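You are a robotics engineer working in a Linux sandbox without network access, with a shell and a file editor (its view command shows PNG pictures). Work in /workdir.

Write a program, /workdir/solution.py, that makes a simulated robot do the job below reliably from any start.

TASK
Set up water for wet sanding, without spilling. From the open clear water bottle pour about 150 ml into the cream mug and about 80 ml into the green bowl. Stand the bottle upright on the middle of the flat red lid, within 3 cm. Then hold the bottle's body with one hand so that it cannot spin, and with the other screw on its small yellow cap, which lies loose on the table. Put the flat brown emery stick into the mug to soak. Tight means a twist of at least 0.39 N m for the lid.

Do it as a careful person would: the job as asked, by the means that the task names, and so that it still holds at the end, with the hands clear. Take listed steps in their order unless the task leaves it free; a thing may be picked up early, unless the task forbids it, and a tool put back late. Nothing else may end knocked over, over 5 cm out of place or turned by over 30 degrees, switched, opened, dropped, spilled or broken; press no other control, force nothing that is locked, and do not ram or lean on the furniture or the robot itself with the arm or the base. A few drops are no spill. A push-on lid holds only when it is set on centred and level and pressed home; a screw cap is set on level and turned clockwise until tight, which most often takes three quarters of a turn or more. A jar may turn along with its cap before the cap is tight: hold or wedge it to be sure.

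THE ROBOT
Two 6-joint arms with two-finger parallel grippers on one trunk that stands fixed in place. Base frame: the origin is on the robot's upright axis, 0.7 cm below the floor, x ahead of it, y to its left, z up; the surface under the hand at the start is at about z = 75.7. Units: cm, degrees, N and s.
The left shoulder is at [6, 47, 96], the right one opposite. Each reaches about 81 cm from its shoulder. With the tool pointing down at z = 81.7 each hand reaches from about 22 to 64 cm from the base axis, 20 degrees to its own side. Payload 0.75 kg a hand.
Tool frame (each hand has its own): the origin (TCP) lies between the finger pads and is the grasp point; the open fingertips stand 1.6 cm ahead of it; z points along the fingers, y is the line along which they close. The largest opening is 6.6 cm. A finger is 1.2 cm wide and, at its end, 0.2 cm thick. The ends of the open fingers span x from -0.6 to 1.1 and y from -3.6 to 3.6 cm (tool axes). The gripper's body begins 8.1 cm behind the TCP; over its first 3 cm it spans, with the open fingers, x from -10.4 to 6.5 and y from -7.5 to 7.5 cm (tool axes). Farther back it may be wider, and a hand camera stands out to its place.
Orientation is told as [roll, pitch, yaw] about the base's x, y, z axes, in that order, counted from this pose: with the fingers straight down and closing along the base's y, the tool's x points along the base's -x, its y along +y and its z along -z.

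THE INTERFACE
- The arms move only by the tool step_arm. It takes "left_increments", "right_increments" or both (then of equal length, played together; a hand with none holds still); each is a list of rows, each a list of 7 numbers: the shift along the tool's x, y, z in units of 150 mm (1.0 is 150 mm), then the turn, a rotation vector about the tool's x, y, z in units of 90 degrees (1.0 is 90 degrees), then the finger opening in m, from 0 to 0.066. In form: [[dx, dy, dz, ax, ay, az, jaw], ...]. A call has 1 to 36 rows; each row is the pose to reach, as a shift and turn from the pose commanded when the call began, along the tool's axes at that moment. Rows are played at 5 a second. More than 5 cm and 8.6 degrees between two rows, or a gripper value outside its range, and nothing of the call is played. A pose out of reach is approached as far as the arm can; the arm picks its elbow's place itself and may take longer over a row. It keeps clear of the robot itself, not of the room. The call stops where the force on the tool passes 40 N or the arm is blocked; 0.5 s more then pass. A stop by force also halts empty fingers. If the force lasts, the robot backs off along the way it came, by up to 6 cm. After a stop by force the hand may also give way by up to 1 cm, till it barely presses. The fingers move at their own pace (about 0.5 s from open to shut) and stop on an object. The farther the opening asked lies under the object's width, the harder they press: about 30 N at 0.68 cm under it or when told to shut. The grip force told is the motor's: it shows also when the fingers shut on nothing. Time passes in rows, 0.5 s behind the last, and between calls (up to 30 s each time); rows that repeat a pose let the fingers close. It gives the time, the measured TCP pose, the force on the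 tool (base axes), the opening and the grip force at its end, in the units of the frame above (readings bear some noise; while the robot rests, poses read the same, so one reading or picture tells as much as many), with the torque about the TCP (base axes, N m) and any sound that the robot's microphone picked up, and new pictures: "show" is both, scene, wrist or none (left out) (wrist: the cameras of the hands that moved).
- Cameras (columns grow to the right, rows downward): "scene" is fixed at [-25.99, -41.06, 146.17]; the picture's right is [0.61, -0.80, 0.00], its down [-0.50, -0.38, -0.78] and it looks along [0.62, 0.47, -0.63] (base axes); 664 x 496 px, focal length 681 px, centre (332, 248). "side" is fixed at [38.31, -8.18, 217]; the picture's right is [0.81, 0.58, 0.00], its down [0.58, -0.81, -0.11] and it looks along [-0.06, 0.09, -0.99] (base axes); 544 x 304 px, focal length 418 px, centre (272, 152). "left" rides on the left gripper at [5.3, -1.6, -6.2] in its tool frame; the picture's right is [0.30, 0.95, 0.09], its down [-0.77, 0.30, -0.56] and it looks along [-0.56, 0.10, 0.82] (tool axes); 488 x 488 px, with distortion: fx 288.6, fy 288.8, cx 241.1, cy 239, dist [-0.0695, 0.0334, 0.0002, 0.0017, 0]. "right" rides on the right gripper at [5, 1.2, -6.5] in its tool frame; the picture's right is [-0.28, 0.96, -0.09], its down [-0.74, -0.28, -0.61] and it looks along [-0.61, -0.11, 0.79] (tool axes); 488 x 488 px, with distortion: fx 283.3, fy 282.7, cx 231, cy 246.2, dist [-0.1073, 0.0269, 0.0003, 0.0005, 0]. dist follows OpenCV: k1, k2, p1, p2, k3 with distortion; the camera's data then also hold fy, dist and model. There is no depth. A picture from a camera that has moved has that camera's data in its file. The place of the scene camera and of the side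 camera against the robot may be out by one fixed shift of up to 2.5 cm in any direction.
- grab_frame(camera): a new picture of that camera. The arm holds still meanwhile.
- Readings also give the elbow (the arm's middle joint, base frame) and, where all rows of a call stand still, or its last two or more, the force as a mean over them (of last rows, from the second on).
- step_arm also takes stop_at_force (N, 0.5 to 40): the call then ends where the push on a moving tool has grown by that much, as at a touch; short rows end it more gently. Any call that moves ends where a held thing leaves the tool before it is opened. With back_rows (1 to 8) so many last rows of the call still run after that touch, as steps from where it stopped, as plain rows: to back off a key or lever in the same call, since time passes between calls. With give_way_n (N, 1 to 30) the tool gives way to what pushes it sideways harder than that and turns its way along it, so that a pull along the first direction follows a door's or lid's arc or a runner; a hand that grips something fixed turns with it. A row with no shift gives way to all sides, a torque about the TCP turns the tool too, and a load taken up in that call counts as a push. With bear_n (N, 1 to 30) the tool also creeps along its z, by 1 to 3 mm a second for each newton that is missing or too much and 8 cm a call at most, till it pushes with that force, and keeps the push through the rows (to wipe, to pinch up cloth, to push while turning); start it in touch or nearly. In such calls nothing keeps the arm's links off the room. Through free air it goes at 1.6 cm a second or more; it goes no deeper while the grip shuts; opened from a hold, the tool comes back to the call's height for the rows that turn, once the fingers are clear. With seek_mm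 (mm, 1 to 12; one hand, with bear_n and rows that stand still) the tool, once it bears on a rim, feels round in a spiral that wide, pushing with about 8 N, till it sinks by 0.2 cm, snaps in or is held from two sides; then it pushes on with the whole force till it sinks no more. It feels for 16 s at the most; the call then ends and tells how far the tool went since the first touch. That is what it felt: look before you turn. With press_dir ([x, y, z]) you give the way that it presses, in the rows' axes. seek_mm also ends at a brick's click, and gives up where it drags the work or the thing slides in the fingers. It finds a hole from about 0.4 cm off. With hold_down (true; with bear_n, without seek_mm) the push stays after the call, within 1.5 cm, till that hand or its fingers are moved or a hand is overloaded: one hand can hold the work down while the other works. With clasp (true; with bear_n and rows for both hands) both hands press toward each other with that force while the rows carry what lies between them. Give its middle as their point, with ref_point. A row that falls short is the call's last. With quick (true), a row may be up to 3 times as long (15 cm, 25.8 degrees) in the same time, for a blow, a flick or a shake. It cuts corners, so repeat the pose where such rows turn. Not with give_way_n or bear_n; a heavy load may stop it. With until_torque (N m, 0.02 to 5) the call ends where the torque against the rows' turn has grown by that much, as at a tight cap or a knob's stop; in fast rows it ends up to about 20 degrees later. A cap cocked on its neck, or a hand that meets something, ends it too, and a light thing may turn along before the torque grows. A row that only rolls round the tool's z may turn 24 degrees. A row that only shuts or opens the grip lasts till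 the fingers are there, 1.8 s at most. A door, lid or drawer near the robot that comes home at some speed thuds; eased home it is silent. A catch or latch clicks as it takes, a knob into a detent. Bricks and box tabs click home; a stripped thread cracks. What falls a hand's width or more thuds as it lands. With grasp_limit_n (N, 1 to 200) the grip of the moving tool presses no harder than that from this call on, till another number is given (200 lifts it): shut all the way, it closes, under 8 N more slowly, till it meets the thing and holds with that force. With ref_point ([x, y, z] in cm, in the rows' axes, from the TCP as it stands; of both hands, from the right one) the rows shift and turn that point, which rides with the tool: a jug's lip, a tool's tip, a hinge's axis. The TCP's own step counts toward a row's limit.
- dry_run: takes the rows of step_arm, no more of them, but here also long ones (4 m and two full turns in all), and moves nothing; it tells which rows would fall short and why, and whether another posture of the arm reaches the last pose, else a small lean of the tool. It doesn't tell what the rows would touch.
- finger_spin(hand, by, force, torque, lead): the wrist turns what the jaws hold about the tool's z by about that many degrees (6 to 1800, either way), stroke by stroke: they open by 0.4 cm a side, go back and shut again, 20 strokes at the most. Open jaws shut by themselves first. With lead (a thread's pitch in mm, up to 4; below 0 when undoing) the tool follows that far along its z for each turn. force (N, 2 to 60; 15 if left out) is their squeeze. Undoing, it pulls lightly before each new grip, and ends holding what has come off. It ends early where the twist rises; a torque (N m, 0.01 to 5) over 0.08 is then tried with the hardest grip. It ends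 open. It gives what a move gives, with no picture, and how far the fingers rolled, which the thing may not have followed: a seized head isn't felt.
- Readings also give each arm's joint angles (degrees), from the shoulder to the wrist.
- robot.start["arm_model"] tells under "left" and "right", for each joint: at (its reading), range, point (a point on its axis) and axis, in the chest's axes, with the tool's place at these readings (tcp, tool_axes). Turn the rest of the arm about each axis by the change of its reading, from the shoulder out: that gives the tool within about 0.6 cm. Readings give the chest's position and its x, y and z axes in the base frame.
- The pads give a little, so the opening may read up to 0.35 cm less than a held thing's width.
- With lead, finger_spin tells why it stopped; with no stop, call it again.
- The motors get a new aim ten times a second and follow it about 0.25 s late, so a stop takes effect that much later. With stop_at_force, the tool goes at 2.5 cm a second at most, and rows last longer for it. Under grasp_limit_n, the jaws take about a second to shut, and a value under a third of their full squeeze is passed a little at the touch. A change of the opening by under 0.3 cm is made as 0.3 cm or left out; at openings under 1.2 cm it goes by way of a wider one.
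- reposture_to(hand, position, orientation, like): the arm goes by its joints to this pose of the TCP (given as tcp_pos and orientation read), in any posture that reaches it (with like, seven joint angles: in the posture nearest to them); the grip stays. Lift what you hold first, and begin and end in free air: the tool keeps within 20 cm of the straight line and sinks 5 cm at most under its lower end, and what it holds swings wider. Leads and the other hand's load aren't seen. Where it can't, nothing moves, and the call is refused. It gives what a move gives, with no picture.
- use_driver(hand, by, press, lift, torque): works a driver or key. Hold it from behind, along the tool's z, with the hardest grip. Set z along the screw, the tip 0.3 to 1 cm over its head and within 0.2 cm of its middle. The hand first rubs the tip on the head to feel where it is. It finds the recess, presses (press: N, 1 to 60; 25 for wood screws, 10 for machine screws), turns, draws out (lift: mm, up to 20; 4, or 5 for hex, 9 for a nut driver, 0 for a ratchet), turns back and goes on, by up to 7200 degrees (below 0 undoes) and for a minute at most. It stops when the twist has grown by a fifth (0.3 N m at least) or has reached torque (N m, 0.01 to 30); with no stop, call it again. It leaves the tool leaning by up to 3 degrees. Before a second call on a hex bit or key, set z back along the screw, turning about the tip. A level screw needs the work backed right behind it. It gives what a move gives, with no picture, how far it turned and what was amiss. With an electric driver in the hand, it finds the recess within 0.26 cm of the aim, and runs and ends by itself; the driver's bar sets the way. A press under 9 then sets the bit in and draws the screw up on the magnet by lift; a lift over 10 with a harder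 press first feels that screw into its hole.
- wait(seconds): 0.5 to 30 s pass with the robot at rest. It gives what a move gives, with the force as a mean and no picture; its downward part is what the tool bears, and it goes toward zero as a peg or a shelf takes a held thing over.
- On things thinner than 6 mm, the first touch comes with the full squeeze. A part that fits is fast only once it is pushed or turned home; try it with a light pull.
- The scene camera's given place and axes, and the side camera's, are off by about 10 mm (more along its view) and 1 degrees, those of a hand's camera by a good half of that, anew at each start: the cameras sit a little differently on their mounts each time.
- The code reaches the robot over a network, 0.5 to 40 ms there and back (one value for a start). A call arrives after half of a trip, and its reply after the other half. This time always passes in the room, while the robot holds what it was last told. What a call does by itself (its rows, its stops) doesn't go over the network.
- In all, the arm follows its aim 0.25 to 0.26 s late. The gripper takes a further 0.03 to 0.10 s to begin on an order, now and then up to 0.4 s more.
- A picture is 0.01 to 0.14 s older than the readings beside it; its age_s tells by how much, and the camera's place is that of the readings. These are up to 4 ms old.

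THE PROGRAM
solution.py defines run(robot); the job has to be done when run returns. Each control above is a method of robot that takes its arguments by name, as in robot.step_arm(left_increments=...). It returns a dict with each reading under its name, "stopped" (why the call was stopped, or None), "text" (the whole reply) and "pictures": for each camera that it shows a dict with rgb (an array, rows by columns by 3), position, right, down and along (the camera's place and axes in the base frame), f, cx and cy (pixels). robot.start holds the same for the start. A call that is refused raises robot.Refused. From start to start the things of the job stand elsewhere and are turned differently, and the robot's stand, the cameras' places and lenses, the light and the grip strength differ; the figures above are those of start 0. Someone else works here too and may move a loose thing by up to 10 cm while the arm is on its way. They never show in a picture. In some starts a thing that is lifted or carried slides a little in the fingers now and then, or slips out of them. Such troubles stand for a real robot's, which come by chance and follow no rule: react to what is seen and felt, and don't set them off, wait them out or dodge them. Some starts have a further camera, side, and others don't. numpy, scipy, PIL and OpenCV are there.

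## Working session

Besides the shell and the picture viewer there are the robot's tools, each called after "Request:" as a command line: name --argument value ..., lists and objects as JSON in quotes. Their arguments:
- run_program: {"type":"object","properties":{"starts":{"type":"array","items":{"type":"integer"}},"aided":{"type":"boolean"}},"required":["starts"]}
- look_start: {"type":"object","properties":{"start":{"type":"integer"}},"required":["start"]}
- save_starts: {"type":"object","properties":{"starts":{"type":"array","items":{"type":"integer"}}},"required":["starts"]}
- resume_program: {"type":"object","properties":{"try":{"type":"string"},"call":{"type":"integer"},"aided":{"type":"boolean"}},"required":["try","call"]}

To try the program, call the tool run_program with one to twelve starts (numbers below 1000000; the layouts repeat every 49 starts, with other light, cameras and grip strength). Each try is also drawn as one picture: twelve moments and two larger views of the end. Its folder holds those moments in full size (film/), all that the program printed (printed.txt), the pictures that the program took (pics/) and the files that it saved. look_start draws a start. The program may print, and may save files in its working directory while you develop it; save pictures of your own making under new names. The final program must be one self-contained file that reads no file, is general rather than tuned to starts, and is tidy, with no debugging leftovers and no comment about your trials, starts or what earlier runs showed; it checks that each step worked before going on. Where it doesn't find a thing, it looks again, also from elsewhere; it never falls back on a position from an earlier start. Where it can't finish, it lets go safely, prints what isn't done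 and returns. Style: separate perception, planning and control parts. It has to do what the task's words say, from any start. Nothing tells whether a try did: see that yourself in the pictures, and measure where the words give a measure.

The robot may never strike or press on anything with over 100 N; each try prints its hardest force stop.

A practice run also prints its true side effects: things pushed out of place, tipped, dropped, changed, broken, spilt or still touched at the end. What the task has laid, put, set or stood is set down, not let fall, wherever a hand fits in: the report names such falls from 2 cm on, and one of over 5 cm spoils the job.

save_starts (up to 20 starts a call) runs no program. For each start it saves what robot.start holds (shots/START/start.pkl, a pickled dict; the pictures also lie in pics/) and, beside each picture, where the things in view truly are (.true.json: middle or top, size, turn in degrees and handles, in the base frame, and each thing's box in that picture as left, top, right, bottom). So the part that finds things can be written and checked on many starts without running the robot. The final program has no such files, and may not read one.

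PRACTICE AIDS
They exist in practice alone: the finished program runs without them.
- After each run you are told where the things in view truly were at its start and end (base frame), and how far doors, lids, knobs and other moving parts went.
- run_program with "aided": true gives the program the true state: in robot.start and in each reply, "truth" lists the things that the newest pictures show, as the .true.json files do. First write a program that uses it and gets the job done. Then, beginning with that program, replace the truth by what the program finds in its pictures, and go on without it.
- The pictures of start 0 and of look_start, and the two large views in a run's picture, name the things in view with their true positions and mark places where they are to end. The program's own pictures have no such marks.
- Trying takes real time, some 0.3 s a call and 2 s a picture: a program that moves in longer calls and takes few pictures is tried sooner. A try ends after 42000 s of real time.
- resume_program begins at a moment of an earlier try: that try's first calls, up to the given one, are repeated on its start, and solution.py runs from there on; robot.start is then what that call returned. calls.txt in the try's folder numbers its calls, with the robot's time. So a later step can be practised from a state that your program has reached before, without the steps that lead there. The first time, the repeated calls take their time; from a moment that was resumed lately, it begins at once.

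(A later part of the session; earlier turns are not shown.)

```bash
cd /workdir; cat src/80_job.py; cat dev/f8.py
```

```text
# ---------------------------------------------------------------- control: looking and handling

SQUEEZES = {"bottle": 22, "cap": 15, "stick": 20}


class Worker:
    """Both arms and all cameras: finds things, picks them up and sets them down."""

    def __init__(self, robot):
        self.link = Link(robot)
        self.world = World({side: Kinematics(side, robot.start) for side in MIRROR})
        self.arms = {side: Arm(side, self.world, self.link) for side in MIRROR}
        for side, arm in self.arms.items():
            arm.other = self.arms[OTHER[side]]
        self.fixed = [source for source in robot.start["pictures"] if source not in MIRROR]
        self.sure_of = None

    def pictures(self, *sources):
        for picture in self.world.slack:
            picture.tints.clear()
        replies = [(source, self.link.call("grab_frame", camera=source)) for source in sources]
        return [self.world.develop(source, reply["pictures"][source], self.link.readings) for source, reply in replies]

    def survey(self):
        """Look over the table from above with both hands until every thing is found."""
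        world, start = self.world, self.link.readings
        pictures = [world.develop(source, data, start) for source, data in start["pictures"].items()]
        world.build(pictures)
        for spread in (10, 25, 45):
            middle = np.median([world.foot(name) for name in world.places] or [[38, 0, NOMINAL_TABLE]], axis=0)
            for arm in self.arms.values():
                arm.other.park()
                seen_from = []
                for across in np.linspace(spread, -spread, 5):
                    plan = plan_view(arm, middle + across * EY, (42, 52, 65), (60, 72, 48, 38), arm.other, None, seen_from)
                    if plan.side:
                        arm.travel(plan.joints[0])
                        seen_from.append(arm.joints)
                        pictures += self.pictures(arm.side)
            arm.park()
            pictures += self.pictures(*self.fixed)
            world.build(pictures)
            if len(world.places) == len(SHAPES):
                break
        else:
            raise Failed("not found: " + ", ".join(set(SHAPES) - set(world.places)))
        for name in ("mug", "stick"):
            world.find_handle(name, pictures)
        world.learn_cloth(pictures)
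        world.map_table(pictures)

    def glance(self, arm, name, fixed=True):
        """Update the world by new pictures. Tells whether this hand's camera shows the thing."""
        world = self.world
        pictures = self.pictures(arm.side, *(self.fixed if fixed else ()))
        if arm.load:
            seen = seen_in_hand(pictures[0], arm.load, arm.held)
            arm.hold(arm.load, arm.grip if seen is None else inv(seen) @ arm.tool)
        world.put(name, *world.places[name].where)
        shown = False
        for thing in sorted(set(world.places) - {arm.load, arm.other.load}):
            before = world.places[thing]
            found = world.observe(thing, pictures, needed=0.6, within=14)
            shown |= thing == name and any(sighting.picture is pictures[0] for sighting in found)
            if world.places[thing] is not before and thing in world.handles:
                world.find_handle(thing, pictures)
        world.adjust()
        return shown

    def find(self, name):
        """Look for a thing around its last place, from ever farther off, until a hand camera shows it."""
        world, pictures, seen_from = self.world, [], []
        for distance in (28, 32, 40, 50, 55, 60):
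            plan = cheapest(plan_view(arm, world.frame(name)[:3, 3], (distance, distance + 10), (65, 80, 50, 36),
                                      arm.other, name, [q for side, q in seen_from if side == arm.side])
                            for arm in self.arms.values() if not arm.load)
            if plan.side:
                self.arms[plan.side].travel(plan.joints[0])
                seen_from.append((plan.side, plan.joints[0]))
                pictures += self.pictures(plan.side)
            found = world.observe(name, pictures + self.pictures(*self.fixed), needed=0.7, within=distance / 2)
            if any(sighting.picture.source in MIRROR for sighting in found):
                break
        if not found:
            raise Failed(f"the {name} is not to be seen")
        self.sure_of = name
        world.adjust()
        if name in world.handles:
            world.find_handle(name, pictures)

    def locate(self, arm, name):
        if not self.glance(arm, name):
            self.find(name)

    def look_around(self, arm, point, subject):
        """Pictures of a point from two sides."""
        pictures = []
        for _ in range(2):
            plan = plan_view(arm, point, (20, 27, 35), (25, 40), arm.other, subject, [p.joints for p in pictures])
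            if plan.side:
                arm.travel(plan.joints[0])
            pictures += self.pictures(arm.side)
        return pictures

    def reach(self, arm, name, plan, opening):
        """Bring the open fingers round a thing, guided by the hand camera. Tells whether it was still there."""
        world, way = self.world, inv(self.world.stand(name)) @ plan.tools
        if abs(arm.opening - opening) > 0.3:
            arm.set_jaw(opening, 1)
        arm.travel(plan.joints[0])
        for stage in (0, 1):
            shown = self.glance(arm, name, fixed=stage == 0) or stage == 1 or self.sure_of == name
            near, grip = world.stand(name) @ way[1:3]
            if not shown or norm(small_vector(inv(grip) @ plan.tools[2]) / np.repeat([1, 5], 3)) > 1.3:
                arm.line(plan.tools[0])
                self.find(name)
                return False
            arm.line(near, pace=1.0)
        self.sure_of = None
        arm.settle(near, 0.2)
        arm.line(grip, pace=0.5)
        arm.settle(grip, 0.2)
        return True

    def grasp(self, arm, name):
        arm.set_jaw(0, 5, grasp_limit_n=SQUEEZES[name])
        grip = inv(self.world.stand(name)) @ arm.tool
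        if not SHAPES[name].long:
            grip = spun(EZ, 90 - heading(grip[:3, 1])) @ grip
        arm.hold(name, shifted(grip, -grip[1, 3] * EY))

    def let_go(self, arm, plan=None):
        """Open the fingers and draw back the way they came."""
        way = plan.tools if plan else way_to_grip(arm.load, arm.grip)
        look, near = arm.tool @ inv(way[2]) @ way[:2]
        arm.set_jaw(OPENINGS.get(arm.load) or min(arm.opening + 1.5, OPEN))
        arm.hold(None, None)
        arm.line(near, pace=0.6)
        arm.line(look)

    def pick_up(self, name, plan):
        arm = self.arms[plan.side]
        arm.other.park()
        if not self.reach(arm, name, plan, OPENINGS[name]):
            return
        self.grasp(arm, name)
        if arm.grips_something():
            arm.line(shifted(arm.tool, 7 * EZ), pace=1.0)
        if not arm.grips_something():
            self.let_go(arm)
            self.find(name)

    def set_down(self, arm, plan):
        """Set the thing held on its stand and let go of it."""
        stand = plan.tools[2] @ inv(arm.grip)
        arm.other.park()
        arm.travel(plan.joints[1])
        arm.line(shifted(plan.tools[2], 1.2 * EZ), pace=1.0)
        arm.settle(shifted(plan.tools[2], 1.2 * EZ), 0.2)
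        arm.line(shifted(plan.tools[2], -(0.8 if arm.load == "bottle" else 0.15) * EZ), pace=0.25, free=False)
        height = stand[2, 3] - self.world.table_height
        self.world.put(arm.load, *arm.held[:2, 3], height * (height > 1), heading(stand[:3, 0]))
        if arm.load in self.world.handles:
            self.world.handles[arm.load] = heading(stand[:3, 0])
        self.let_go(arm)

    def take(self, name, use):
        """Get a thing into a hand that can make this use of it, setting it down for a new grip if need be."""
        arms = list(self.arms.values())
        for tries in range(8):
            holder = next((arm for arm in arms if arm.load == name), None)
            if holder:
                direct, plan = use(holder), Plan()
                if not direct.side or (tries < 3 and direct.cost > min(use_costs(holder.other, name, use)) + 5):
                    plan = relay(arms, name, use, free_stands(self.world, name))(holder)
                if plan.cost < direct.cost + 7 * (name != "bottle"):
                    self.set_down(holder, plan)
                elif direct.side:
                    return holder, direct
            else:
                plan = plan_taking(arms, name, use)
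                if plan.side:
                    self.pick_up(name, plan)
            if not plan.side:
                break
        raise Failed(f"the {name} could not be taken in a way that serves")

    def bring(self, name, use, target):
        """Carry a thing to where its use begins, and correct the plan by a look at it and at the target."""
        for _ in range(4):
            arm, plan = self.take(name, use)
            way = shifted(plan.tools @ inv(arm.grip), -self.world.foot(target))
            arm.other.park()
            arm.travel(plan.joints[0])
            self.locate(arm, target)
            tools = shifted(way, self.world.foot(target)) @ arm.grip
            if norm(tools[-1] - plan.tools[-1]) < 1.5:
                return arm, plan._replace(tools=tools)
        raise Failed(f"the {name} could not be brought to the {target}")

    def recover(self):
        """After a step went wrong, look for anything that has left the fingers."""
        for arm in self.arms.values():
            name = arm.load
            if name and not arm.grips_something():
                self.world.put(name, *arm.held[:2, 3], yaw=heading(arm.held[:3, 0]))
                arm.hold(None, None).set_jaw(OPEN)
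                arm.line(shifted(arm.tool, 5 * EZ))
                self.find(name)

    def retire(self):
        """Set down on bare cloth whatever is still held, and draw both arms back."""
        for arm in sorted(self.arms.values(), key=lambda arm: not arm.load):
            with suppress(Failed):
                if arm.load:
                    stands = [self.world.stand(arm.load), *free_stands(self.world, arm.load)]
                    plan = plan_approach(arm, arm.load, [arm.grip], stands)
                    if plan.side:
                        self.set_down(arm, plan)
            with suppress(Failed):
                arm.park()


def rel(j,arm):
    m=inv(j.world.stand('bottle')@pose(CAP_SEAT*EZ))@arm.held; return m[:3,3]
def look(j,arm,tag,watch=True):
    SPY.stack.append(tag); shown=j.glance(arm,'bottle',False); T=SPY.truth; c,b=T['cap'],T['bottle']
    if watch: j.pictures(arm.other.side)
    SPY.stack.pop(); r=rel(j,arm)
    say('REL',tag,shown,r,'tilt %.1f'%angle_between(arm.held[:3,2],EZ),'true',np.subtract(c['centre'],b['centre'])-[0,0,10.7],c['tilt'],b['tilt']); return r
def e3(j,pitch):
    W=j.world; keep=GRIPS['cap']; GRIPS['cap']=keep
    want=pinch(0,pitch,180)
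    use=lambda l: plan_capping(l) if abs(l.grip[2,0]-want[2,0])<.12 else Plan()
    arm,plan=j.bring('cap',use,'bottle'); arm.other.park()
    view=plan_view(arm.other,W.foot('bottle')+CAP_SEAT*EZ,(17,21,26,34,45),(2,8,15),arm.supposing(joints=plan.joints),None)
    say('view',short(view))
    if view.side: arm.other.travel(view.joints[0])
    arm.line(plan.tools[1]); seat=plan.tools[2]
    def hover(s): arm.line(shifted(s,1.7*EZ),pace=.5); arm.line(shifted(s,1.0*EZ),pace=.3)
    def dab(s):
        arm.line(shifted(s,-0.4*EZ),pace=0.2,free=False); r=look(j,arm,'dab'); arm.line(shifted(arm.tool,EZ),pace=.3); return r
    for k,offset in enumerate([0*EX]*3+list((circle(1,0,5)@turn(EZ,pitch*3))*np.array([.12,.36,.18,.3,.24])[:,None])):
        hover(shifted(seat,offset)); r=look(j,arm,'hover',k==2)
        dab(shifted(seat,offset))
        if k<3: seat=shifted(seat,-r*[1,1,0]*(1 if k==0 else .6))
    arm.line(plan.tools[1],plan.tools[0])
def main(robot):
    j=Job(robot); j.attempt(j.survey); j.attempt(j.stand_bottle)
    for pitch in (90,110,128):
        try: e3(j,pitch)
        except Failed as e: say('FAILED',pitch,e)
```

```bash
cd /workdir; cat src/20_pictures.py src/25_water.py
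```

```text
# ---------------------------------------------------------------- perception: single pictures

FINGER_EDGES = np.array([[[1.535, 1.731, -2.0], [0.787, 0.216, 1.6]],
                         [[0.45, 0.0, 1.646], [-0.45, 0.0, 1.646]],
                         [[-0.228, 0.0, 1.6], [-1.501, 0.345, -2.0]]])
FINGER_CORNERS = np.array([[0.8, 0.22, 1.65], [0.8, 0, 1.65], [-0.6, 0, 1.65],
                           [-2.6, 0.6, -5], [-2.6, 3, -4], [1.6, 1.9, -2.4]])

# Each tint is 1 on its thing and 0 around it; r, g and b are logarithms, counted from the cloth's colour.
TINTS = {
    "red": lambda r, g, b: ramp(r - g, 0, 0.8) * ramp(g - b, 0.5, 0.3),
    "green": lambda r, g, b: ramp(g - np.maximum(r, b - 0.05), 0, 0.3),
    "yellow": lambda r, g, b: ramp(g - b, 0, 0.8) * ramp(r - g, -0.25, -0.1),
    "pale yellow": lambda r, g, b: ramp(g - b, 0, 0.4) * ramp(r - g, -0.25, -0.1),
    "cream": lambda r, g, b: ramp(g - b, 0, 0.15),
    "shaded cream": lambda r, g, b: ramp(g - b, 0, 0.12) * (0.6 + 1.2 * ramp(g, 0.3, -0.9)),
    "tan": lambda r, g, b: ramp(r - b, 0.1, 0.45) * ramp(g - b, 0.05, 0.25),
    "brown": lambda r, g, b: 2 * ramp(b + 2 * (b - g), -0.2, -2),
    "print": lambda r, g, b: ramp(g - np.minimum(r, b), 0.05, 0.3),
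    "black": lambda r, g, b: ramp(g, 0, -1.6),
}


class Picture:
    """A picture with its lens and the best known pose of its camera."""

    def __init__(self, source, data, readings, cloth=None):
        self.source, self.rgb = source, np.ascontiguousarray(data["rgb"], np.uint8)
        self.size = np.array(self.rgb.shape[1::-1])
        self.focal = np.array([data["f"], data.get("fy", data["f"])])
        self.centre = np.array([data["cx"], data["cy"]])
        self.distortion = np.array(data.get("dist", np.zeros(5)), float)
        axes = np.array([data["right"], data["down"], data["along"]]).T
        self.frame = pose(data["position"], Rotation.from_matrix(axes).as_matrix())
        self.hidden = np.zeros(self.rgb.shape[:2], np.uint8)
        self.joints = read_joints(readings, source) if source in MIRROR else np.zeros(6)
        self.jaw = readings.get(source + "_opening")
        self.cloth = self.bright_colour()
        if cloth is not None:
            self.cloth = cloth * self.cloth.mean() / cloth.mean()
        self.tints = {}

    def bright_colour(self):
        pixels = self.rgb[::2, ::2].reshape(-1, 3)
        dimmest = pixels.min(axis=1)
        bright = pixels[dimmest >= np.percentile(dimmest, 75)]
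        unclipped = bright[bright.max(axis=1) < 250]
        return np.median(unclipped if len(unclipped) > 800 else bright, axis=0) + 1

    def logarithms(self):
        smooth = cv2.GaussianBlur(self.rgb.astype(np.float32), (0, 0), 0.7)
        return np.moveaxis(np.log(smooth / np.float32(self.cloth) + 0.08), 2, 0)

    def tint(self, colour):
        if colour not in self.tints:
            self.tints[colour] = TINTS[colour](*self.logarithms())
        return self.tints[colour]

    def project(self, points):
        """Pixels of points; those far outside the view are kept just off the picture."""
        local = (points - self.frame[:3, 3]) @ self.frame[:3, :3]
        depth = np.maximum(local[..., 2], norm(local[..., :2], axis=-1) / 1.9 + 1e-6)
        x, y = local[..., 0] / depth, local[..., 1] / depth
        k1, k2, p1, p2, k3 = self.distortion
        r = x * x + y * y
        gain = 1 + r * (k1 + r * (k2 + r * k3))
        bent = [x * gain + 2 * p1 * x * y + p2 * (r + 2 * x * x), y * gain + 2 * p2 * x * y + p1 * (r + 2 * y * y)]
        return np.stack(bent, axis=-1) * self.focal + self.centre

    def on_plane(self, pixels, height):
        """Where the rays of the pixels meet a level plane; very far off if they do not."""
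        lens = np.array([[self.focal[0], 0, self.centre[0]], [0, self.focal[1], self.centre[1]], [0, 0, 1]])
        flat = cv2.undistortPoints(np.asarray(pixels, float).reshape(-1, 1, 2), lens, self.distortion)[:, 0]
        rays = np.c_[flat, np.ones(len(flat))] @ self.frame[:3, :3].T
        length = (height - self.frame[2, 3]) / (rays[:, 2:] + 1e-9)
        return self.frame[:3, 3] + rays * np.where(length > 0, length, 1e4)

    def scale(self, point):
        """Pixels per centimetre at a point."""
        return self.focal[0] / norm(point - self.frame[:3, 3])

    def pixels_for(self, length, frame):
        return int(np.clip(length * self.scale(frame[:3, 3]), 4, 36))

    def shows(self, pixels):
        inside = ((pixels >= 3) & (pixels < self.size - 3)).all(axis=-1)
        column, row = np.moveaxis(np.clip(pixels, 0, self.size - 1).astype(int), -1, 0)
        return inside & (self.hidden[row, column] == 0)

    def hide(self, points, border=4):
        corners = cv2.convexHull(self.project(points).astype(np.int32))
        cv2.fillConvexPoly(self.hidden, corners, 1)
        cv2.polylines(self.hidden, [corners], True, 1, 2 * border)


def read_joints(readings, side):
    return np.delete(np.array(readings[side + "_joint angles"], float), 2)


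def read_tool(readings, side):
    axes = Rotation.from_euler("xyz", readings[side + "_orientation"], degrees=True).as_matrix()
    return pose(readings[side + "_tcp_pos"], axes @ TOOL_DOWN)


def sample(image, pixels):
    column, row = np.moveaxis(pixels.astype(np.float32), -1, 0)
    return cv2.remap(image, column, row, cv2.INTER_LINEAR, borderMode=cv2.BORDER_REPLICATE).astype(float)


def slopes(image, pixels, normals, reach, blur):
    """How fast an image changes on short lines through the pixels, scaled to the height of a step."""
    steps = np.arange(-reach - 2, reach + 2.1, 0.5)
    values = sample(image, pixels[:, None] + steps[:, None] * normals[:, None])
    return steps[4:-4], ndimage.gaussian_filter1d(values, 2 * blur, axis=1, order=1)[:, 4:-4] * 5 * blur


def peaks(steps, values):
    k = np.clip(values.argmax(axis=1), 1, len(steps) - 2)
    before, top, after = (values[np.arange(len(k)), k + i] for i in (-1, 0, 1))
    part = (before - after) / (2 * np.minimum(before - 2 * top + after, -1e-9))
    return steps[k] + np.clip(part, -1, 1) * (steps[1] - steps[0]), top


def silhouette(picture, frame, body, count):
    """Points on the outline of a convex body, and the outward directions there in the picture."""
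    pixels = picture.project(carry(frame, body))
    first = cv2.convexHull(pixels.astype(np.float32), returnPoints=False)[:, 0]
    second = np.roll(first, -1)
    sides = pixels[second] - pixels[first]
    lengths = norm(sides, axis=1) + 1e-9
    ends = np.cumsum(lengths)
    along = (np.arange(count) + 0.5) / count * ends[-1]
    k = np.searchsorted(ends, along)
    part = ((ends[k] - along) / lengths[k])[:, None]
    return body[first[k]] * part + body[second[k]] * (1 - part), sides[k, ::-1] * [1, -1] / lengths[k, None]


class Shape:
    """The convex part of a thing that is traced in pictures, with its origin `lift` over the thing's foot.

    Of a hollow thing only the near side is traced, and its `mouth` if it has one.
    """

    def __init__(self, colour, layers, long=False, hollow=False, mouth=None, seed=None, handle=None):
        points = np.vstack(layers)
        self.lift = (points[:, 2].min() + points[:, 2].max()) / 2
        self.points, self.mouth, self.handle = (
            None if part is None else np.array(part) - self.lift * EZ for part in (points, mouth, handle))
        self.colour, self.seed, self.long, self.hollow = colour, seed or colour, long, hollow
        self.spread = np.array([5, 5, 1, 2, 2, 20 if long else 0.01])

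    def outline(self, picture, frame):
        points, normals = silhouette(picture, frame, self.points, 48)
        if self.hollow:
            toward = unit(carry(inv(frame), picture.frame[:3, 3]) - points)
            near = (unit(points * [1, 1, 0]) * toward).sum(axis=1) > -0.25
            points, normals = points[near], normals[near]
        if self.mouth is None:
            return points, normals
        return map(np.vstack, zip((points, normals), silhouette(picture, frame, self.mouth, 40)))


class Fingers:
    """The edges of the fingers, in the tool's frame, as their own hand's camera sees them."""

    colour, long, spread = "black", False, np.array([1.0, 1.0, 1.5, 0.7, 0.7, 0.7])

    def __init__(self, jaw):
        points = np.vstack([np.linspace(a, b, n + 2)[1:-1] for (a, b), n in zip(FINGER_EDGES, (20, 8, 20))])
        ways = np.repeat(FINGER_EDGES[:, 1] - FINGER_EDGES[:, 0], (20, 8, 20), axis=0)
        points = points + EY * jaw / 2
        self.points, self.ways = np.vstack([points, points * [1, -1, 1]]), np.vstack([ways, ways * [-1, 1, -1]])

    def outline(self, picture, frame):
        here, there = picture.project(carry(frame, np.stack([self.points, self.points + self.ways * 1e-3])))
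        return self.points, unit(there - here)[:, ::-1] * [-1, 1]


SHAPES = {
    "lid": Shape("red", [rounded_box(8.45, 2.3, 0.3, 0.1), rounded_box(8.5, 4.8, 3.1, 1.0),
                         rounded_box(8.47, 4.87, 3.0, 2.5)], long=True),
    "bowl": Shape("green", [circle(3.65, 0.3), circle(6.18, 3.7), circle(6.18, 4.15)]),
    "mug": Shape("shaded cream", [circle(3.8, 0.2), circle(3.9, 9.4)], hollow=True, mouth=circle(3.55, 9.4),
                 seed="cream", handle=[[4.8, 0, 8.0], [6.0, 0, 7.9], [7.0, 0, 6.7], [7.1, 0, 5.4], [6.4, 0, 3.9]]),
    "cap": Shape("yellow", [circle(1.5, 0.05), circle(1.5, 1.15), circle(1.38, 1.3)]),
    "bottle": Shape("pale yellow", [circle(1.6, 19.65), circle(1.6, 20.05)], hollow=True),
    "stick": Shape("brown", [rounded_box(8.0, 0.88, 0.02, z) for z in (0.0, 0.9)], long=True, seed="tan",
                   handle=[[x, 0, 0.9] for x in range(2, 8)]),
}
CAPPED_BOTTLE = Shape("yellow", [circle(1.6, 19.65), circle(1.5, CAP_SEAT + 1.15), circle(1.38, CAP_SEAT + 1.3)],
                      hollow=True)


class Sighting:
    """A shape fitted to the edges of one picture, starting from a guess of its pose."""

    def __init__(self, picture, shape, guess, reach):
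        self.picture, self.shape, self.frame = picture, shape, guess
        self.fit = self.cover = 0.0
        self.slide(reach)
        anchor = self.frame
        for step in [step for step in (20, 12, 8, 5) if step < 0.8 * reach] + [4, 3, 2, 2]:
            if not self.refine(step, anchor):
                self.fit = self.cover = 0.0
                break
        self.in_camera = inv(picture.frame) @ self.frame

    @property
    def place(self):
        """The pose in the base frame, by what is now known of the camera."""
        return self.picture.frame @ self.in_camera

    @property
    def good(self):
        return self.fit > 0.45 and self.cover > 0.3

    def distance(self, point):
        """How far off a point lies; the line of sight, which one picture tells poorly, counts less."""
        middle = self.in_camera[:3, 3]
        offset = carry(inv(self.picture.frame), point) - middle
        return norm(offset - 0.6 * (offset @ unit(middle)) * unit(middle))

    def edges(self, reach):
        points, normals = self.shape.outline(self.picture, self.frame)
        pixels = self.picture.project(carry(self.frame, points))
        steps, rises = slopes(self.picture.tint(self.shape.colour), pixels, normals, reach, 1.2)
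        return points, normals, pixels, steps, -rises

    def slide(self, reach):
        """Shift the guess across the view to where its outline meets the most edges."""
        _, normals, pixels, steps, drops = self.edges(reach)
        drops = ndimage.maximum_filter1d(np.clip(drops, 0, 0.6), 1 + int(reach) // 3, axis=1)
        grid = np.arange(-int(reach), int(reach) + 1)
        shifts = np.stack(np.meshgrid(grid, grid), axis=-1).reshape(-1, 2)
        shifts = shifts[norm(shifts, axis=1) <= reach]
        k = np.clip(np.round((shifts @ normals.T - steps[0]) * 2).astype(int), 0, len(steps) - 1)
        votes = (drops[np.arange(len(drops)), k] * self.picture.shows(pixels + shifts[:, None])).sum(axis=1)
        best = shifts[np.argmax(votes * (1 - 0.15 * norm(shifts, axis=1) / reach))]
        camera = self.picture.frame
        depth = (self.frame[:3, 3] - camera[:3, 3]) @ camera[:3, 2]
        self.frame = shifted(self.frame, camera[:3, :2] @ (best / self.picture.focal) * depth)

    def refine(self, reach, anchor):
        points, normals, pixels, steps, drops = self.edges(reach)
        offsets, strength = peaks(steps, drops * (1 - 0.3 * (steps / reach) ** 2))
        found = pixels + offsets[:, None] * normals
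        steps, changes = slopes(self.picture.rgb, found, normals, 2, 0.6)
        found = found + peaks(steps, norm(changes, axis=2))[0][:, None] * normals
        shown = self.picture.shows(found)
        valid = shown & (strength > 0.15)
        if valid.sum() < 8:
            return False
        for _ in range(2):
            nudged = self.frame @ small_pose(np.vstack([np.zeros(6), np.eye(6) * 1e-3]))
            gaps = ((self.picture.project(carry(nudged, points)) - found) * normals).sum(axis=-1)
            weights = np.sqrt(valid / (1 + (gaps[0] / (0.25 * reach)) ** 2))
            self.equations = np.c_[(gaps[1:] - gaps[0]).T * 1e3, gaps[0]] * weights[:, None]
            prior = np.c_[np.eye(6), small_vector(inv(anchor) @ self.frame)] * (reach / self.shape.spread)[:, None]
            both = np.vstack([self.equations, prior])
            change = -np.linalg.lstsq(both[:, :6], both[:, 6], rcond=None)[0]
            self.frame = self.frame @ small_pose(change)
            self.equations[:, 6] += self.equations[:, :6] @ change
        matched = (valid & (np.abs(gaps[0]) < 0.8 + 0.025 * self.picture.scale(self.frame[:3, 3]))).sum()
        self.fit, self.cover = matched / shown.sum(), matched / len(points)
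        return True

    def constraint(self, floor):
        """Six linear equations in the shape's offset from this fit, which trust it no further than `floor`."""
        rows = np.linalg.qr(self.equations, mode="r")[:6]
        blur = rows[:, :6] * floor
        return np.linalg.solve(np.linalg.cholesky(np.eye(6) + blur @ blur.T), rows)


def blobs(picture, shape, height, level):
    """Middle, long direction and relative size of each patch of the shape's colour, laid out at its height."""
    mask = ((picture.tint(shape.seed) > level) & (picture.hidden == 0)).astype(np.uint8)
    mask = cv2.morphologyEx(mask, cv2.MORPH_CLOSE, np.ones((3, 3), np.uint8))
    for contour in cv2.findContours(mask, cv2.RETR_LIST, cv2.CHAIN_APPROX_SIMPLE)[0]:
        hull = cv2.convexHull(contour)
        moments = cv2.moments(hull)
        if moments["m00"] < 20 or cv2.contourArea(contour, True) > 0:
            continue
        middle = picture.on_plane([moments["m10"] / moments["m00"], moments["m01"] / moments["m00"]], height)[0]
        if middle[0] > 12 and np.hypot(middle[0], max(abs(middle[1]) - 45, 0)) < 90:
            rim = picture.on_plane(hull[:, 0], height)[:, :2]
            _, (length, width), yaw = cv2.minAreaRect(rim.astype(np.float32))
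            frame = pose(middle, turn(EZ, (yaw if length > width else yaw + 90) if shape.long else 0.0))
            whole = cv2.convexHull(picture.project(carry(frame, shape.points)).astype(np.float32))
            yield frame, moments["m00"] / max(cv2.contourArea(whole), 1)


def search(picture, name, height, around, within):
    """Sightings at every place around a point where the picture may show the thing."""
    shape, guesses = SHAPES[name], []
    for level in (0.6, 0.25) if shape.hollow else (0.55,):
        for frame, size in blobs(picture, shape, height + shape.lift, level):
            if (0.15 if name == "stick" else 0.3) < size < 3 and norm(frame[:2, 3] - around[:2]) < within:
                for along in (-4, 0, 4) if name == "stick" else (0,):
                    guess = frame @ pose(EX * along)
                    if all(norm(guess[:3] - other[:3]) > 0.7 for other in guesses):
                        guesses.append(guess)
    found = [Sighting(picture, shape, guess, picture.pixels_for(2, guess)) for guess in guesses[:30]]
    return [sighting for sighting in found if sighting.good]


def arc(radius, height, half_angle, count):
    return turn(EZ, np.linspace(-half_angle, half_angle, count)) @ [-radius, 0, height]


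# Points on the label's two green borders and on the neck ring, then points just beside them.
BOTTLE_MARKS = np.vstack([arc(2.9, 6.15, 55, 14), arc(2.9, 11.55, 55, 22), arc(1.6, 19.85, 95, 14),
                          arc(2.9, 5.95, 55, 14), arc(2.9, 11.33, 55, 22), arc(1.95, 19.85, 95, 14)])


def bottle_in_hand(picture, expected):
    """The frame of the bottle, which may have slid or tipped between the fingers, and how clearly it shows."""
    def frames(changes):
        return expected @ pose(10 * EZ) @ small_pose(changes) @ pose(-10 * EZ)

    def votes(changes):
        pixels = picture.project(carry(frames(changes), BOTTLE_MARKS))
        on, beside = np.split(np.where(picture.shows(pixels), sample(picture.tint("print"), pixels), np.nan), 2, axis=1)
        return np.nan_to_num(on - beside).mean(axis=1) - changes**2 @ [0.04, 0.1, 0.002, 0.002, 0.0004, 0]

    changes = np.column_stack(combinations(np.arange(-1.2, 1.3, 0.3), 0, np.arange(-4, 3, 0.12), 0, np.arange(-12, 13, 1.5), 0))
    nudges = np.column_stack(combinations(*[[-1, 0, 1]] * 5, 0)) * [0.2, 0.1, 0.1, 1, 1, 0]
    for size in (1, 1, 0.6, 0.6, 0.3, 0.3, 0.15, 0):
        changes = changes[votes(changes).argmax()] + size * nudges
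    return frames(changes[0]), votes(changes[:1])[0]


def seen_in_hand(picture, name, expected):
    """The frame at the foot of a held thing as its hand's camera shows it, or None."""
    if name == "bottle":
        frame, clearness = bottle_in_hand(picture, expected)
        return frame if clearness > 0.2 else None
    shape = SHAPES[name]
    sighting = Sighting(picture, shape, expected @ pose(shape.lift * EZ), 24)
    picture.hide(carry(sighting.frame, shape.points), 3)
    return sighting.frame @ pose(-shape.lift * EZ) if sighting.good else None


def shows_cap(picture, bottle):
    """Whether the top of the bottle's neck is yellow all over."""
    pixels = picture.project(carry(bottle, circle(0.7, CAP_SEAT + 1.3)))
    return sample(picture.tint("yellow"), pixels[None]).mean() > 0.6


def shows_stick(pictures, mug):
    """Whether some spot over the mug has the colour of bare wood in all the pictures."""
    spots = mug + np.column_stack(combinations(*[np.arange(-6, 6.1, 0.2)] * 2, 12.5))
    return np.min([sample(p.tint("tan"), p.project(spots)[None]) for p in pictures], axis=0).max() > 0.3


# ---------------------------------------------------------------- perception: water in a vessel

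BOTTLE_OUTLINE = np.vstack([circle(2.9, 0), circle(2.9, 13), circle(1.6, 20), circle(1.3, BOTTLE_HEIGHT)])


def volume_below(vessel, level):
    heights, radii = INSIDES[vessel].T
    slices = np.linspace(heights[0], max(level, heights[0]), 50)
    return np.pi * np.mean(np.interp(slices, heights, radii) ** 2) * (slices[-1] - slices[0])


class Gauge:
    """Reads a vessel's content from a camera at rest: the water's grey climbs the far wall.

    `first` is a picture from before, when the vessel held `content`.
    """

    def __init__(self, vessel, foot, first, content):
        self.vessel, self.content, self.cloth = vessel, content, first.cloth
        self.frame = pose(foot + SHAPES[vessel].lift * EZ)
        (floor, _), (top, mouth) = INSIDES[vessel][[0, -1]]
        eye, self.heights = first.frame[:3, 3] - foot, np.arange(floor - 0.4, top - 0.3, 0.03)
        wall = np.array([arc(np.interp(h, *INSIDES[vessel].T), h, 60, 40) for h in self.heights])
        wall = wall @ turn(EZ, -heading(eye))
        in_mouth = wall + (eye - wall) * (top - wall[..., 2:]) / (eye[2] - wall[..., 2:])
        self.pixels = first.project(foot + wall)
        self.seen = (norm(in_mouth[..., :2], axis=-1) < mouth - 0.2) & first.shows(self.pixels)
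        self.before = self.colours(first)

    def colours(self, picture):
        smooth = cv2.GaussianBlur(picture.rgb.astype(np.float32), (0, 0), 0.8)
        return np.log(sample(smooth, self.pixels) / self.cloth + 0.04) @ WALL_COLOURS[self.vessel]

    def shows_vessel(self, picture):
        sighting = Sighting(picture, SHAPES[self.vessel], self.frame, picture.pixels_for(1.2, self.frame))
        return sighting.cover > 0.25 and sighting.distance(self.frame[:3, 3]) < 1.0

    def read(self, picture):
        seen = self.seen & picture.shows(self.pixels)
        blur = 1.5 / np.median(norm(np.diff(self.pixels, axis=0), axis=-1))
        rises = ndimage.gaussian_filter1d(self.colours(picture) - self.before, blur, axis=0, order=1) * 3.5 * blur
        edges = np.ma.median(np.ma.masked_array(rises, ~seen), axis=1).filled(0)
        edges = edges * ramp(seen.sum(axis=1), 6, 14)
        level = self.heights[edges.argmax()] if edges.max() > 0.055 else 0
        return max(self.content, volume_below(self.vessel, level))


def trend(readings):
    """The content and its growth from picture to picture, with the waves evened out."""
    recent = [content for content in readings[-5:] if content > 0]
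    if len(recent) < 2:
        return readings[-1], 0.0
    flow = np.clip(np.polyfit(range(len(recent)), recent, 1)[0], 0, 12)
    return np.mean(recent) + flow * (len(recent) - 1) / 2, flow
```

```bash
cd /workdir; cat src/30_world.py src/70_arm.py
```

```text
# ---------------------------------------------------------------- perception: the world from many pictures

GRID = np.dstack(np.mgrid[10:100, -105:105]).astype(float)


class Mark:
    """One resting place of a thing: x, y, height of its foot over the table, and yaw."""

    def __init__(self, name, where):
        self.name, self.where, self.sightings = name, np.array(where, float), []
        self.expected = self.where.copy()


class World:
    """Where the things are, found together with the errors of the cameras and of the arms' readings."""

    SOURCES = ("left", "right", "scene", "side")
    # Likely errors of a source: joint offsets, pose of the arm's base, pose of the camera on its mount.
    ARM_ERRORS = [0.8, 0.8, 0.8, 2.5, 2.5, 2.5, 0.4, 0.4, 0.3, 0.35, 0.35, 0.01, 0.5, 0.5, 0.9, 0.5, 0.5, 0.5]
    FIXED_ERRORS = [1e-3] * 12 + [1.6, 1.6, 2.0, 0.8, 0.8, 0.8]
    POSTURE_ERRORS = [0.08, 0.08, 0.08, 0.25, 0.25, 0.25]
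    SHAPE_ERRORS = np.array([0.04, 0.04, 0.04, 0.7, 0.7, 0.5])

    def __init__(self, kinematics):
        self.kinematics = kinematics
        self.mounts, self.cloths = {}, {}
        self.errors = np.zeros((len(self.SOURCES), 18))
        self.table = np.array([[NOMINAL_TABLE]])
        self.marks, self.places, self.fingers = [], {}, {}
        self.slack, self.newest = {}, {}
        self.shapes, self.handles = dict(SHAPES), {}
        self.free_spots, self.clutter, self.margin = None, None, 0.0

    @property
    def table_height(self):
        return self.table[0, 0]

    def tool(self, side, joints):
        """The tool's true pose at these joint readings."""
        offsets, base, slack = self.arm_errors(side)
        return base @ self.kinematics[side].forward(joints + offsets) @ slack

    def arm_errors(self, side):
        errors, shoulder = self.errors[self.SOURCES.index(side)], self.kinematics[side].shoulder
        slack = self.slack.get(self.newest.get(side), np.zeros(6))
        return errors[:6], pose(shoulder) @ small_pose(errors[6:12]) @ pose(-shoulder), small_pose(slack)

    def mount(self, source):
        return self.mounts[source] @ small_pose(self.errors[self.SOURCES.index(source), 12:])

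    def holders(self, pictures, slack):
        """The pose of what carries the camera, for each of the pictures."""
        frames = np.tile(np.eye(4), (len(pictures), 1, 1))
        for side, arm in self.kinematics.items():
            own = [i for i, picture in enumerate(pictures) if picture.source == side]
            if own:
                offsets, base, _ = self.arm_errors(side)
                frames[own] = base @ arm.forward([pictures[i].joints + offsets for i in own]) @ small_pose(slack[own])
        return frames

    def develop(self, source, data, readings):
        """Turn a camera's reply into a picture that knows its pose and what its fingers hide."""
        picture = Picture(source, data, readings, self.cloths.get(source))
        holder = read_tool(readings, source) if source in MIRROR else np.eye(4)
        self.mounts.setdefault(source, inv(holder) @ picture.frame)
        self.newest[source] = picture
        holder = self.holders([picture], np.zeros((1, 6)))[0]
        picture.frame = holder @ self.mount(source)
        if source in MIRROR:
            if not self.cloths:
                holder = picture.frame @ self.find_fingers(picture, holder).in_camera
            for sign in (1, -1):
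                picture.hide(carry(holder, (FINGER_CORNERS + EY * picture.jaw / 2) * [1, sign, 1]))
        return picture

    def find_fingers(self, picture, tool):
        """The clearest sighting so far of a hand's fingers, which tells how its camera sits."""
        guesses = shifted(tool, np.outer(np.linspace(-2.1, 2.1, 7), picture.frame[:3, 2]))
        found = [Sighting(picture, Fingers(picture.jaw), guess, 36) for guess in guesses]
        self.fingers[picture.source] = max([self.fingers.get(picture.source, found[0]), *found], key=lambda s: s.fit)
        return self.fingers[picture.source]

    def foot(self, name):
        x, y, height, _ = self.places[name].where
        return np.array([x, y, self.table_height + height])

    def frame(self, name):
        return pose(self.foot(name) + self.shapes[name].lift * EZ, turn(EZ, self.places[name].where[3]))

    def stand(self, name):
        """The frame at a thing's foot, with x toward its handle."""
        return pose(self.foot(name), turn(EZ, self.handles.get(name, self.places[name].where[3])))

    def put(self, name, x, y, height=0.0, yaw=0.0):
        """Begin a new resting place, which pictures have yet to pin down."""
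        self.places[name] = Mark(name, [x, y, height, yaw if SHAPES[name].long else 0.0])
        self.marks.append(self.places[name])

    def supposing(self, name, *where, margin=0.0):
        """A world for planning, in which one thing stands elsewhere and all are larger by a margin."""
        world = copy.copy(self)
        world.places, world.marks, world.margin = dict(self.places), [], margin
        world.put(name, *where)
        return world

    def track(self, name, pictures, tolerance):
        """Sightings of a thing at the place where it is believed to be."""
        shape, guess, found = self.shapes[name], self.frame(name), []
        for picture in pictures:
            if picture.shows(picture.project(carry(guess, shape.points))).mean() > 0.35:
                found.append(Sighting(picture, shape, guess, picture.pixels_for(tolerance, guess)))
        return [s for s in found if s.good and s.distance(guess[:3, 3]) < tolerance]

    def discover(self, name, pictures, tolerance, within):
        """The best set of sightings, one to a picture, that agree on a place."""
        last = self.foot(name) if name in self.places else np.zeros(3)
        found = [s for picture in pictures for s in search(picture, name, self.table_height, last, within)]
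        found = sorted((s for s in found if not self.explained(s)), key=lambda s: s.cover)
        groups = [list({s.picture: s for s in found if s.distance(seed.place[:3, 3]) < tolerance}.values())
                  for seed in found]
        return max(groups, key=support, default=[])

    def explained(self, sighting):
        """Whether another thing was sighted better at the same spot of the same picture."""
        ray = sighting.in_camera[:3, 3]
        return any(other.picture is sighting.picture and other.shape is not sighting.shape
                   and other.cover > sighting.cover - 0.1 and angle_between(ray, other.in_camera[:3, 3]) < 1
                   for mark in self.places.values() for other in mark.sightings)

    def observe(self, name, pictures, tolerance=1.2, needed=1.0, within=np.inf):
        """Add what the pictures show of a thing, which may have been moved, and return those sightings."""
        found = self.track(name, pictures, tolerance) if name in self.places else []
        if support(found) < needed:
            elsewhere = self.discover(name, pictures, tolerance, within)
            if support(elsewhere) >= needed:
                found, best = elsewhere, max(elsewhere, key=lambda s: s.cover).place
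                self.put(name, *best[:2, 3], yaw=heading(best[:3, 0]))
        if found:
            mark = self.places[name]
            mark.sightings = [s for s in mark.sightings if s.picture not in pictures] + found
        return found

    def find_handle(self, name, pictures):
        """Note the direction of the mug's handle, or of the stick's bare wooden end."""
        shape, frame = SHAPES[name], self.frame(name)
        turns = np.arange(0, 360, 180 if shape.long else 10)
        votes = np.zeros(len(turns))
        for sighting in self.places[name].sightings:
            picture = sighting.picture
            if picture in pictures:
                pixels = picture.project(carry(frame @ pose(axes=turn(EZ, turns)), shape.handle))
                tint = picture.tint(shape.seed).copy()
                if shape.hollow:
                    body = cv2.convexHull(picture.project(carry(frame, shape.points)).astype(np.int32))
                    cv2.fillConvexPoly(tint, body, 0.3)
                votes += ((np.minimum(sample(tint, pixels), 0.8) - 0.3) * picture.shows(pixels)).sum(axis=1)
        self.handles[name] = self.places[name].where[3] + turns[votes.argmax()]

    def adjust(self, rounds=3):
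        """Robust least squares over all sightings so far."""
        marks = [mark for mark in self.marks if mark.sightings]
        sightings = [s for mark in marks for s in mark.sightings] + list(self.fingers.values())
        if not marks:
            return
        pictures = list(dict.fromkeys(s.picture for s in sightings))
        view = np.array([pictures.index(s.picture) for s in sightings])
        source = np.array([self.SOURCES.index(s.picture.source) for s in sightings])
        owner = np.array([i for i, mark in enumerate(marks) for _ in mark.sightings] + [0] * len(self.fingers))
        things = len(sightings) - len(self.fingers)
        lifts = np.outer([s.shape.lift for s in sightings[:things]], EZ)
        where, expected = np.array([m.where for m in marks]), np.array([m.expected for m in marks])
        slack = np.array([self.slack.get(picture, np.zeros(6)) for picture in pictures])
        yaws = np.array([heading(s.place[:3, 0]) for s in sightings[:things]])
        flips = 180 * np.round((yaws - where[owner[:things], 3]) / 180)
        seen = inv([s.in_camera for s in sightings])
        rules = np.array([s.constraint(self.SHAPE_ERRORS) for s in sightings])

        def misfits():
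            frames = self.holders(pictures, slack)[view]
            mounts = np.array([self.mount(name) if name in self.mounts else np.eye(4) for name in self.SOURCES])
            cameras, at = frames @ mounts[source], where[owner[:things]]
            frames[:things] = pose(at[:, :3] + lifts + self.table_height * EZ, turn(EZ, at[:, 3] + flips))
            return np.einsum("nij,nj->ni", rules[..., :6], small_vector(seen @ inv(cameras) @ frames)) + rules[..., 6]

        likely = [[5, 5, 0.13 if m.expected[2] > 0 else 0.03, 30 if SHAPES[m.name].long else 0.01] for m in marks]
        solve_blocks(misfits, rounds, [
            (self.errors, source, 0, [self.ARM_ERRORS] * 2 + [self.FIXED_ERRORS] * 2),
            (slack, view, 0, self.POSTURE_ERRORS),
            (where, owner, expected, likely),
            (self.table, 0 * view, NOMINAL_TABLE, 2.0)])
        for mark, values in zip(marks, where):
            mark.where = values
        self.slack = dict(zip(pictures, slack))
        self.place_cameras(pictures)

    def place_cameras(self, pictures):
        slack = np.array([self.slack.get(picture, np.zeros(6)) for picture in pictures])
        for picture, holder in zip(pictures, self.holders(pictures, slack)):
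            picture.frame = holder @ self.mount(picture.source)

    def build(self, pictures):
        """Find all things afresh: the large ones first, which correct the cameras for the small ones."""
        self.marks, self.places = [], {}
        for names, tolerance in ((("lid", "bowl"), 8.0), (("mug", "cap"), 3.0), (SHAPES, 1.5), (SHAPES, 0.8)):
            for name in names:
                self.observe(name, pictures, tolerance)
            self.adjust(6)
            self.place_cameras(pictures)

    def map_table(self, pictures):
        """Find the bare cloth among the things of the job, and the distances to the clutter around them."""
        cells, layers = np.dstack([GRID, np.full(GRID.shape[:2], self.table_height)]), []
        for picture in pictures:
            pixels = picture.project(cells)
            r, g, b = (sample(layer, pixels) for layer in picture.logarithms())
            layers.append(np.ma.masked_array([r - g, g - b, g], [~picture.shows(pixels)] * 3))
        red, yellow, bright = np.ma.median(np.ma.stack(layers), axis=0)
        odd = (abs(red) > 0.12) | (abs(yellow) > 0.055) | (bright < -0.6)
        near = np.min([footprint_gap(cells, self.stand(name), *BLOCKS[name][:3]) for name in self.places], axis=0)
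        known = (near < 4.5) | (GRID[..., 0] < BENCH_EDGE + 6)
        small = odd.filled(False) & ~known
        large = ndimage.binary_opening(ndimage.binary_fill_holes(small), np.ones((5, 5)))
        self.clutter = [(ndimage.distance_transform_edt(~mask), height) for mask, height in ((small, 1.5), (large, 6.0))]
        among = np.zeros(GRID.shape[:2], np.uint8)
        corners = np.array([(self.foot(name)[:2] - GRID[0, 0])[::-1] for name in self.places], np.int32)
        cv2.fillConvexPoly(among, cv2.convexHull(corners), 1)
        among = ndimage.distance_transform_edt(1 - among) < 3
        self.free_spots = cells[among & (self.clutter[0][0] > 4)]

    def learn_cloth(self, pictures):
        """Keep the cloth's colour in each camera, for pictures that show little of it."""
        for source in self.mounts:
            own = [picture for picture in pictures if picture.source == source]
            self.cloths[source] = np.median([unit(picture.cloth) for picture in own], axis=0)


def support(sightings):
    return sum(sighting.cover for sighting in sightings)


def solve_blocks(misfits, rounds, groups):
    """Gauss-Newton steps with outlier weights, changing the unknowns in place.

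    A group is: unknowns (blocks by entries), the block that each misfit hangs on, expected values, likely errors.
    """
    for left in range(rounds, 0, -1):
        base, columns = misfits(), []
        for values, block, _, _ in groups:
            slope = np.zeros(base.shape + values.shape)
            for k in range(values.shape[1]):
                values[:, k] += 1e-4
                slope[np.arange(len(base)), :, block, k] = (misfits() - base) * 1e4
                values[:, k] -= 1e-4
            columns.append(slope.reshape(base.shape + (-1,)))
        weights = 1 / np.sqrt(1 + (base**2).sum(axis=1, keepdims=True) / (9 * 4.0 ** max(left - 3, 0)))
        slope = (np.concatenate(columns, axis=2) * weights[..., None]).reshape(base.size, -1)
        stiffness = np.concatenate([np.broadcast_to(likely, v.shape).ravel() ** -2.0 for v, _, _, likely in groups])
        strain = np.concatenate([(values - expected).ravel() for values, _, expected, _ in groups])
        step = np.linalg.solve(slope.T @ slope + np.diag(stiffness),
                               slope.T @ (base * weights).ravel() + stiffness * strain)
        for values, _, _, _ in groups:
            values -= step[:values.size].reshape(values.shape)
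            step = step[values.size:]


# ---------------------------------------------------------------- control: one arm

class Stopped(Failed):
    """A move ended early."""


class Link:
    """The robot, with its newest readings."""

    def __init__(self, robot):
        self.robot, self.readings = robot, robot.start

    def call(self, name, **arguments):
        try:
            reply = getattr(self.robot, name)(**arguments)
        except self.robot.Refused as refusal:
            raise Failed(f"the robot refused {name}: {refusal}")
        if "left_tcp_pos" in reply:
            self.readings = reply
        return reply


class Arm(Limb):
    """Moves an arm, making up for the friction and the sag of its soft joints."""

    def __init__(self, side, world, link):
        super().__init__(side, world)
        self.link, self.other = link, None
        self.read()
        self.jaw, self.senses = min(self.opening, OPEN), np.zeros(6)
        self.aim, self.command = self.joints, self.joints + self.lead(self.joints)

    def lead(self, joints):
        """How far the command has to lie ahead of the joints, given the senses in which they last turned."""
        droop = self.droop(joints)
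        friction = [0.1, 0.4 + 0.45 * abs(droop), 0.35, 0.12, 0.24, 0.1]
        return self.senses * friction - [0, droop, 0.35, 0, 0, 0]

    def read(self):
        self.joints, self.opening = read_joints(self.link.readings, self.side), self.reading("opening")

    def reading(self, name):
        return self.link.readings[f"{self.side}_{name}"]

    def call(self, name, **arguments):
        reply = self.link.call(name, **arguments)
        self.read()
        self.other.read()
        if "commanded pose is now the measured" in reply["text"]:
            self.command = self.aim = self.joints
        return reply

    def step(self, moves, **options):
        """Play rows, given as shifts and turns from the commanded pose."""
        rows = np.c_[moves / np.repeat([15, 90], 3), np.full(len(moves), self.jaw / 100)]
        return self.call("step_arm", **{self.side + "_increments": rows.round(6).tolist()}, **options)

    def play(self, path, free=True):
        """Go through joint readings, one to a row. In free air, what is left over corrects later commands."""
        commands = [self.command]
        for wanted in path:
            moving = np.abs(wanted - self.aim) > 0.04
            self.senses = np.where(moving, np.sign(wanted - self.aim), self.senses)
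            self.aim = np.where(moving, wanted, self.aim)
            command = self.aim + self.lead(wanted)
            rows = int(self.efforts(np.array([commands[-1], command]), 4.7, 8.2)[0]) + 1
            commands += list(np.linspace(commands[-1], command, rows + 1)[1:])
        commands = commands[1:] + commands[-1:]
        for part in np.array_split(commands, -(-len(commands) // 36)):
            moves = small_vector(inv(self.kinematics.forward(self.command)) @ self.kinematics.forward(part))
            self.command = part[-1]
            stopped = self.step(moves)["stopped"]
            if stopped:
                self.command = self.aim = self.joints
                raise Stopped(stopped)
        if free:
            miss = self.joints - self.aim
            miss = miss - np.clip(0.35 * miss, -0.15, 0.15)
            self.command, self.aim = self.command + miss, self.aim + miss

    def efforts(self, path, shift, spin):
        """How many rows each piece of a joint path takes, at so many cm and degrees to the row."""
        tools = self.kinematics.forward(path)
        moves = small_vector(inv(tools[:-1]) @ tools[1:])
        swings = np.abs(np.diff(path, axis=0)).max(axis=1)
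        return np.max([norm(moves[:, :3], axis=1) / shift, norm(moves[:, 3:], axis=1) / spin, swings / 12], axis=0)

    def glide(self, corners, pace, free=True):
        """Go through the corners of a joint path at `pace` cm a row, starting and ending gently."""
        path = np.vstack([np.linspace(a, b, 12) for a, b in zip(corners, corners[1:])])
        done = np.r_[0, np.cumsum(self.efforts(path, pace, min(3 * pace, 7)))]
        rows = np.arange(int(done[-1]) + 3)
        speeds = np.minimum(np.minimum(rows, rows[::-1]) + 1, 3)
        times = np.cumsum(speeds) / speeds.sum() * done[-1]
        self.play(np.stack([np.interp(times, done, angles) for angles in path.T], axis=1), free)

    def follow(self, tools):
        """Joint readings for poses of the tool, in the arm's present posture."""
        path = self.solve(tools, self.bend)
        if self.kinematics.margin(path).min() < 0 or np.abs(np.diff(path, axis=0, prepend=[self.joints])).max() > 60:
            raise Failed(f"a move is out of the {self.side} arm's reach")
        return path

    def line(self, *tools, pace=1.5, free=True):
        self.glide(self.follow(through([self.tool, self.tool, *tools], 1.0, 3.0)), pace, free)

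    def settle(self, tool, within=0.12):
        for _ in range(3):
            if norm(self.tool[:3, 3] - tool[:3, 3]) > within:
                self.line(tool)

    def travel(self, goal):
        """Go to a posture by a clear way."""
        for attempt in range(4):
            if np.abs(self.joints - goal).max() < (6 if attempt else 1):
                return
            corners = route(self, Room(self.world, [self.load, self.other.load], self.other), goal)
            try:
                self.glide(corners, (2.0 if self.load else 3.2) / (1 + attempt))
            except Stopped:
                if self.load and not self.grips_something():
                    raise
        if np.abs(self.joints - goal).max() > 6:
            raise Failed(f"the {self.side} arm is held up on its way")

    def park(self):
        if np.abs(self.joints - PARKED)[:3].max() > 4:
            self.travel(np.r_[PARKED[:3], np.clip(self.joints[3:], [-170, -40, -170], [170, 40, 170])])

    def roll(self, degrees, per_row, **options):
        """Turn the last joint alone. Tells whether the torque asked for ended the turn."""
        angles = np.linspace(0, degrees, int(abs(degrees) / per_row) + 2)[1:]
        change = np.eye(6)[5] * MIRROR[self.side] * degrees
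        self.command, self.aim = self.command + change, self.aim + change
        stopped = self.step(np.outer(angles, np.eye(6)[5]), **options)["stopped"]
        return "torque" in (stopped or "")

    def set_jaw(self, opening, rows=3, **options):
        self.jaw = opening
        self.step(np.zeros((rows, 6)), **options)

    def grips_something(self):
        return abs(self.opening - WIDTHS[self.load]) < 0.9
```

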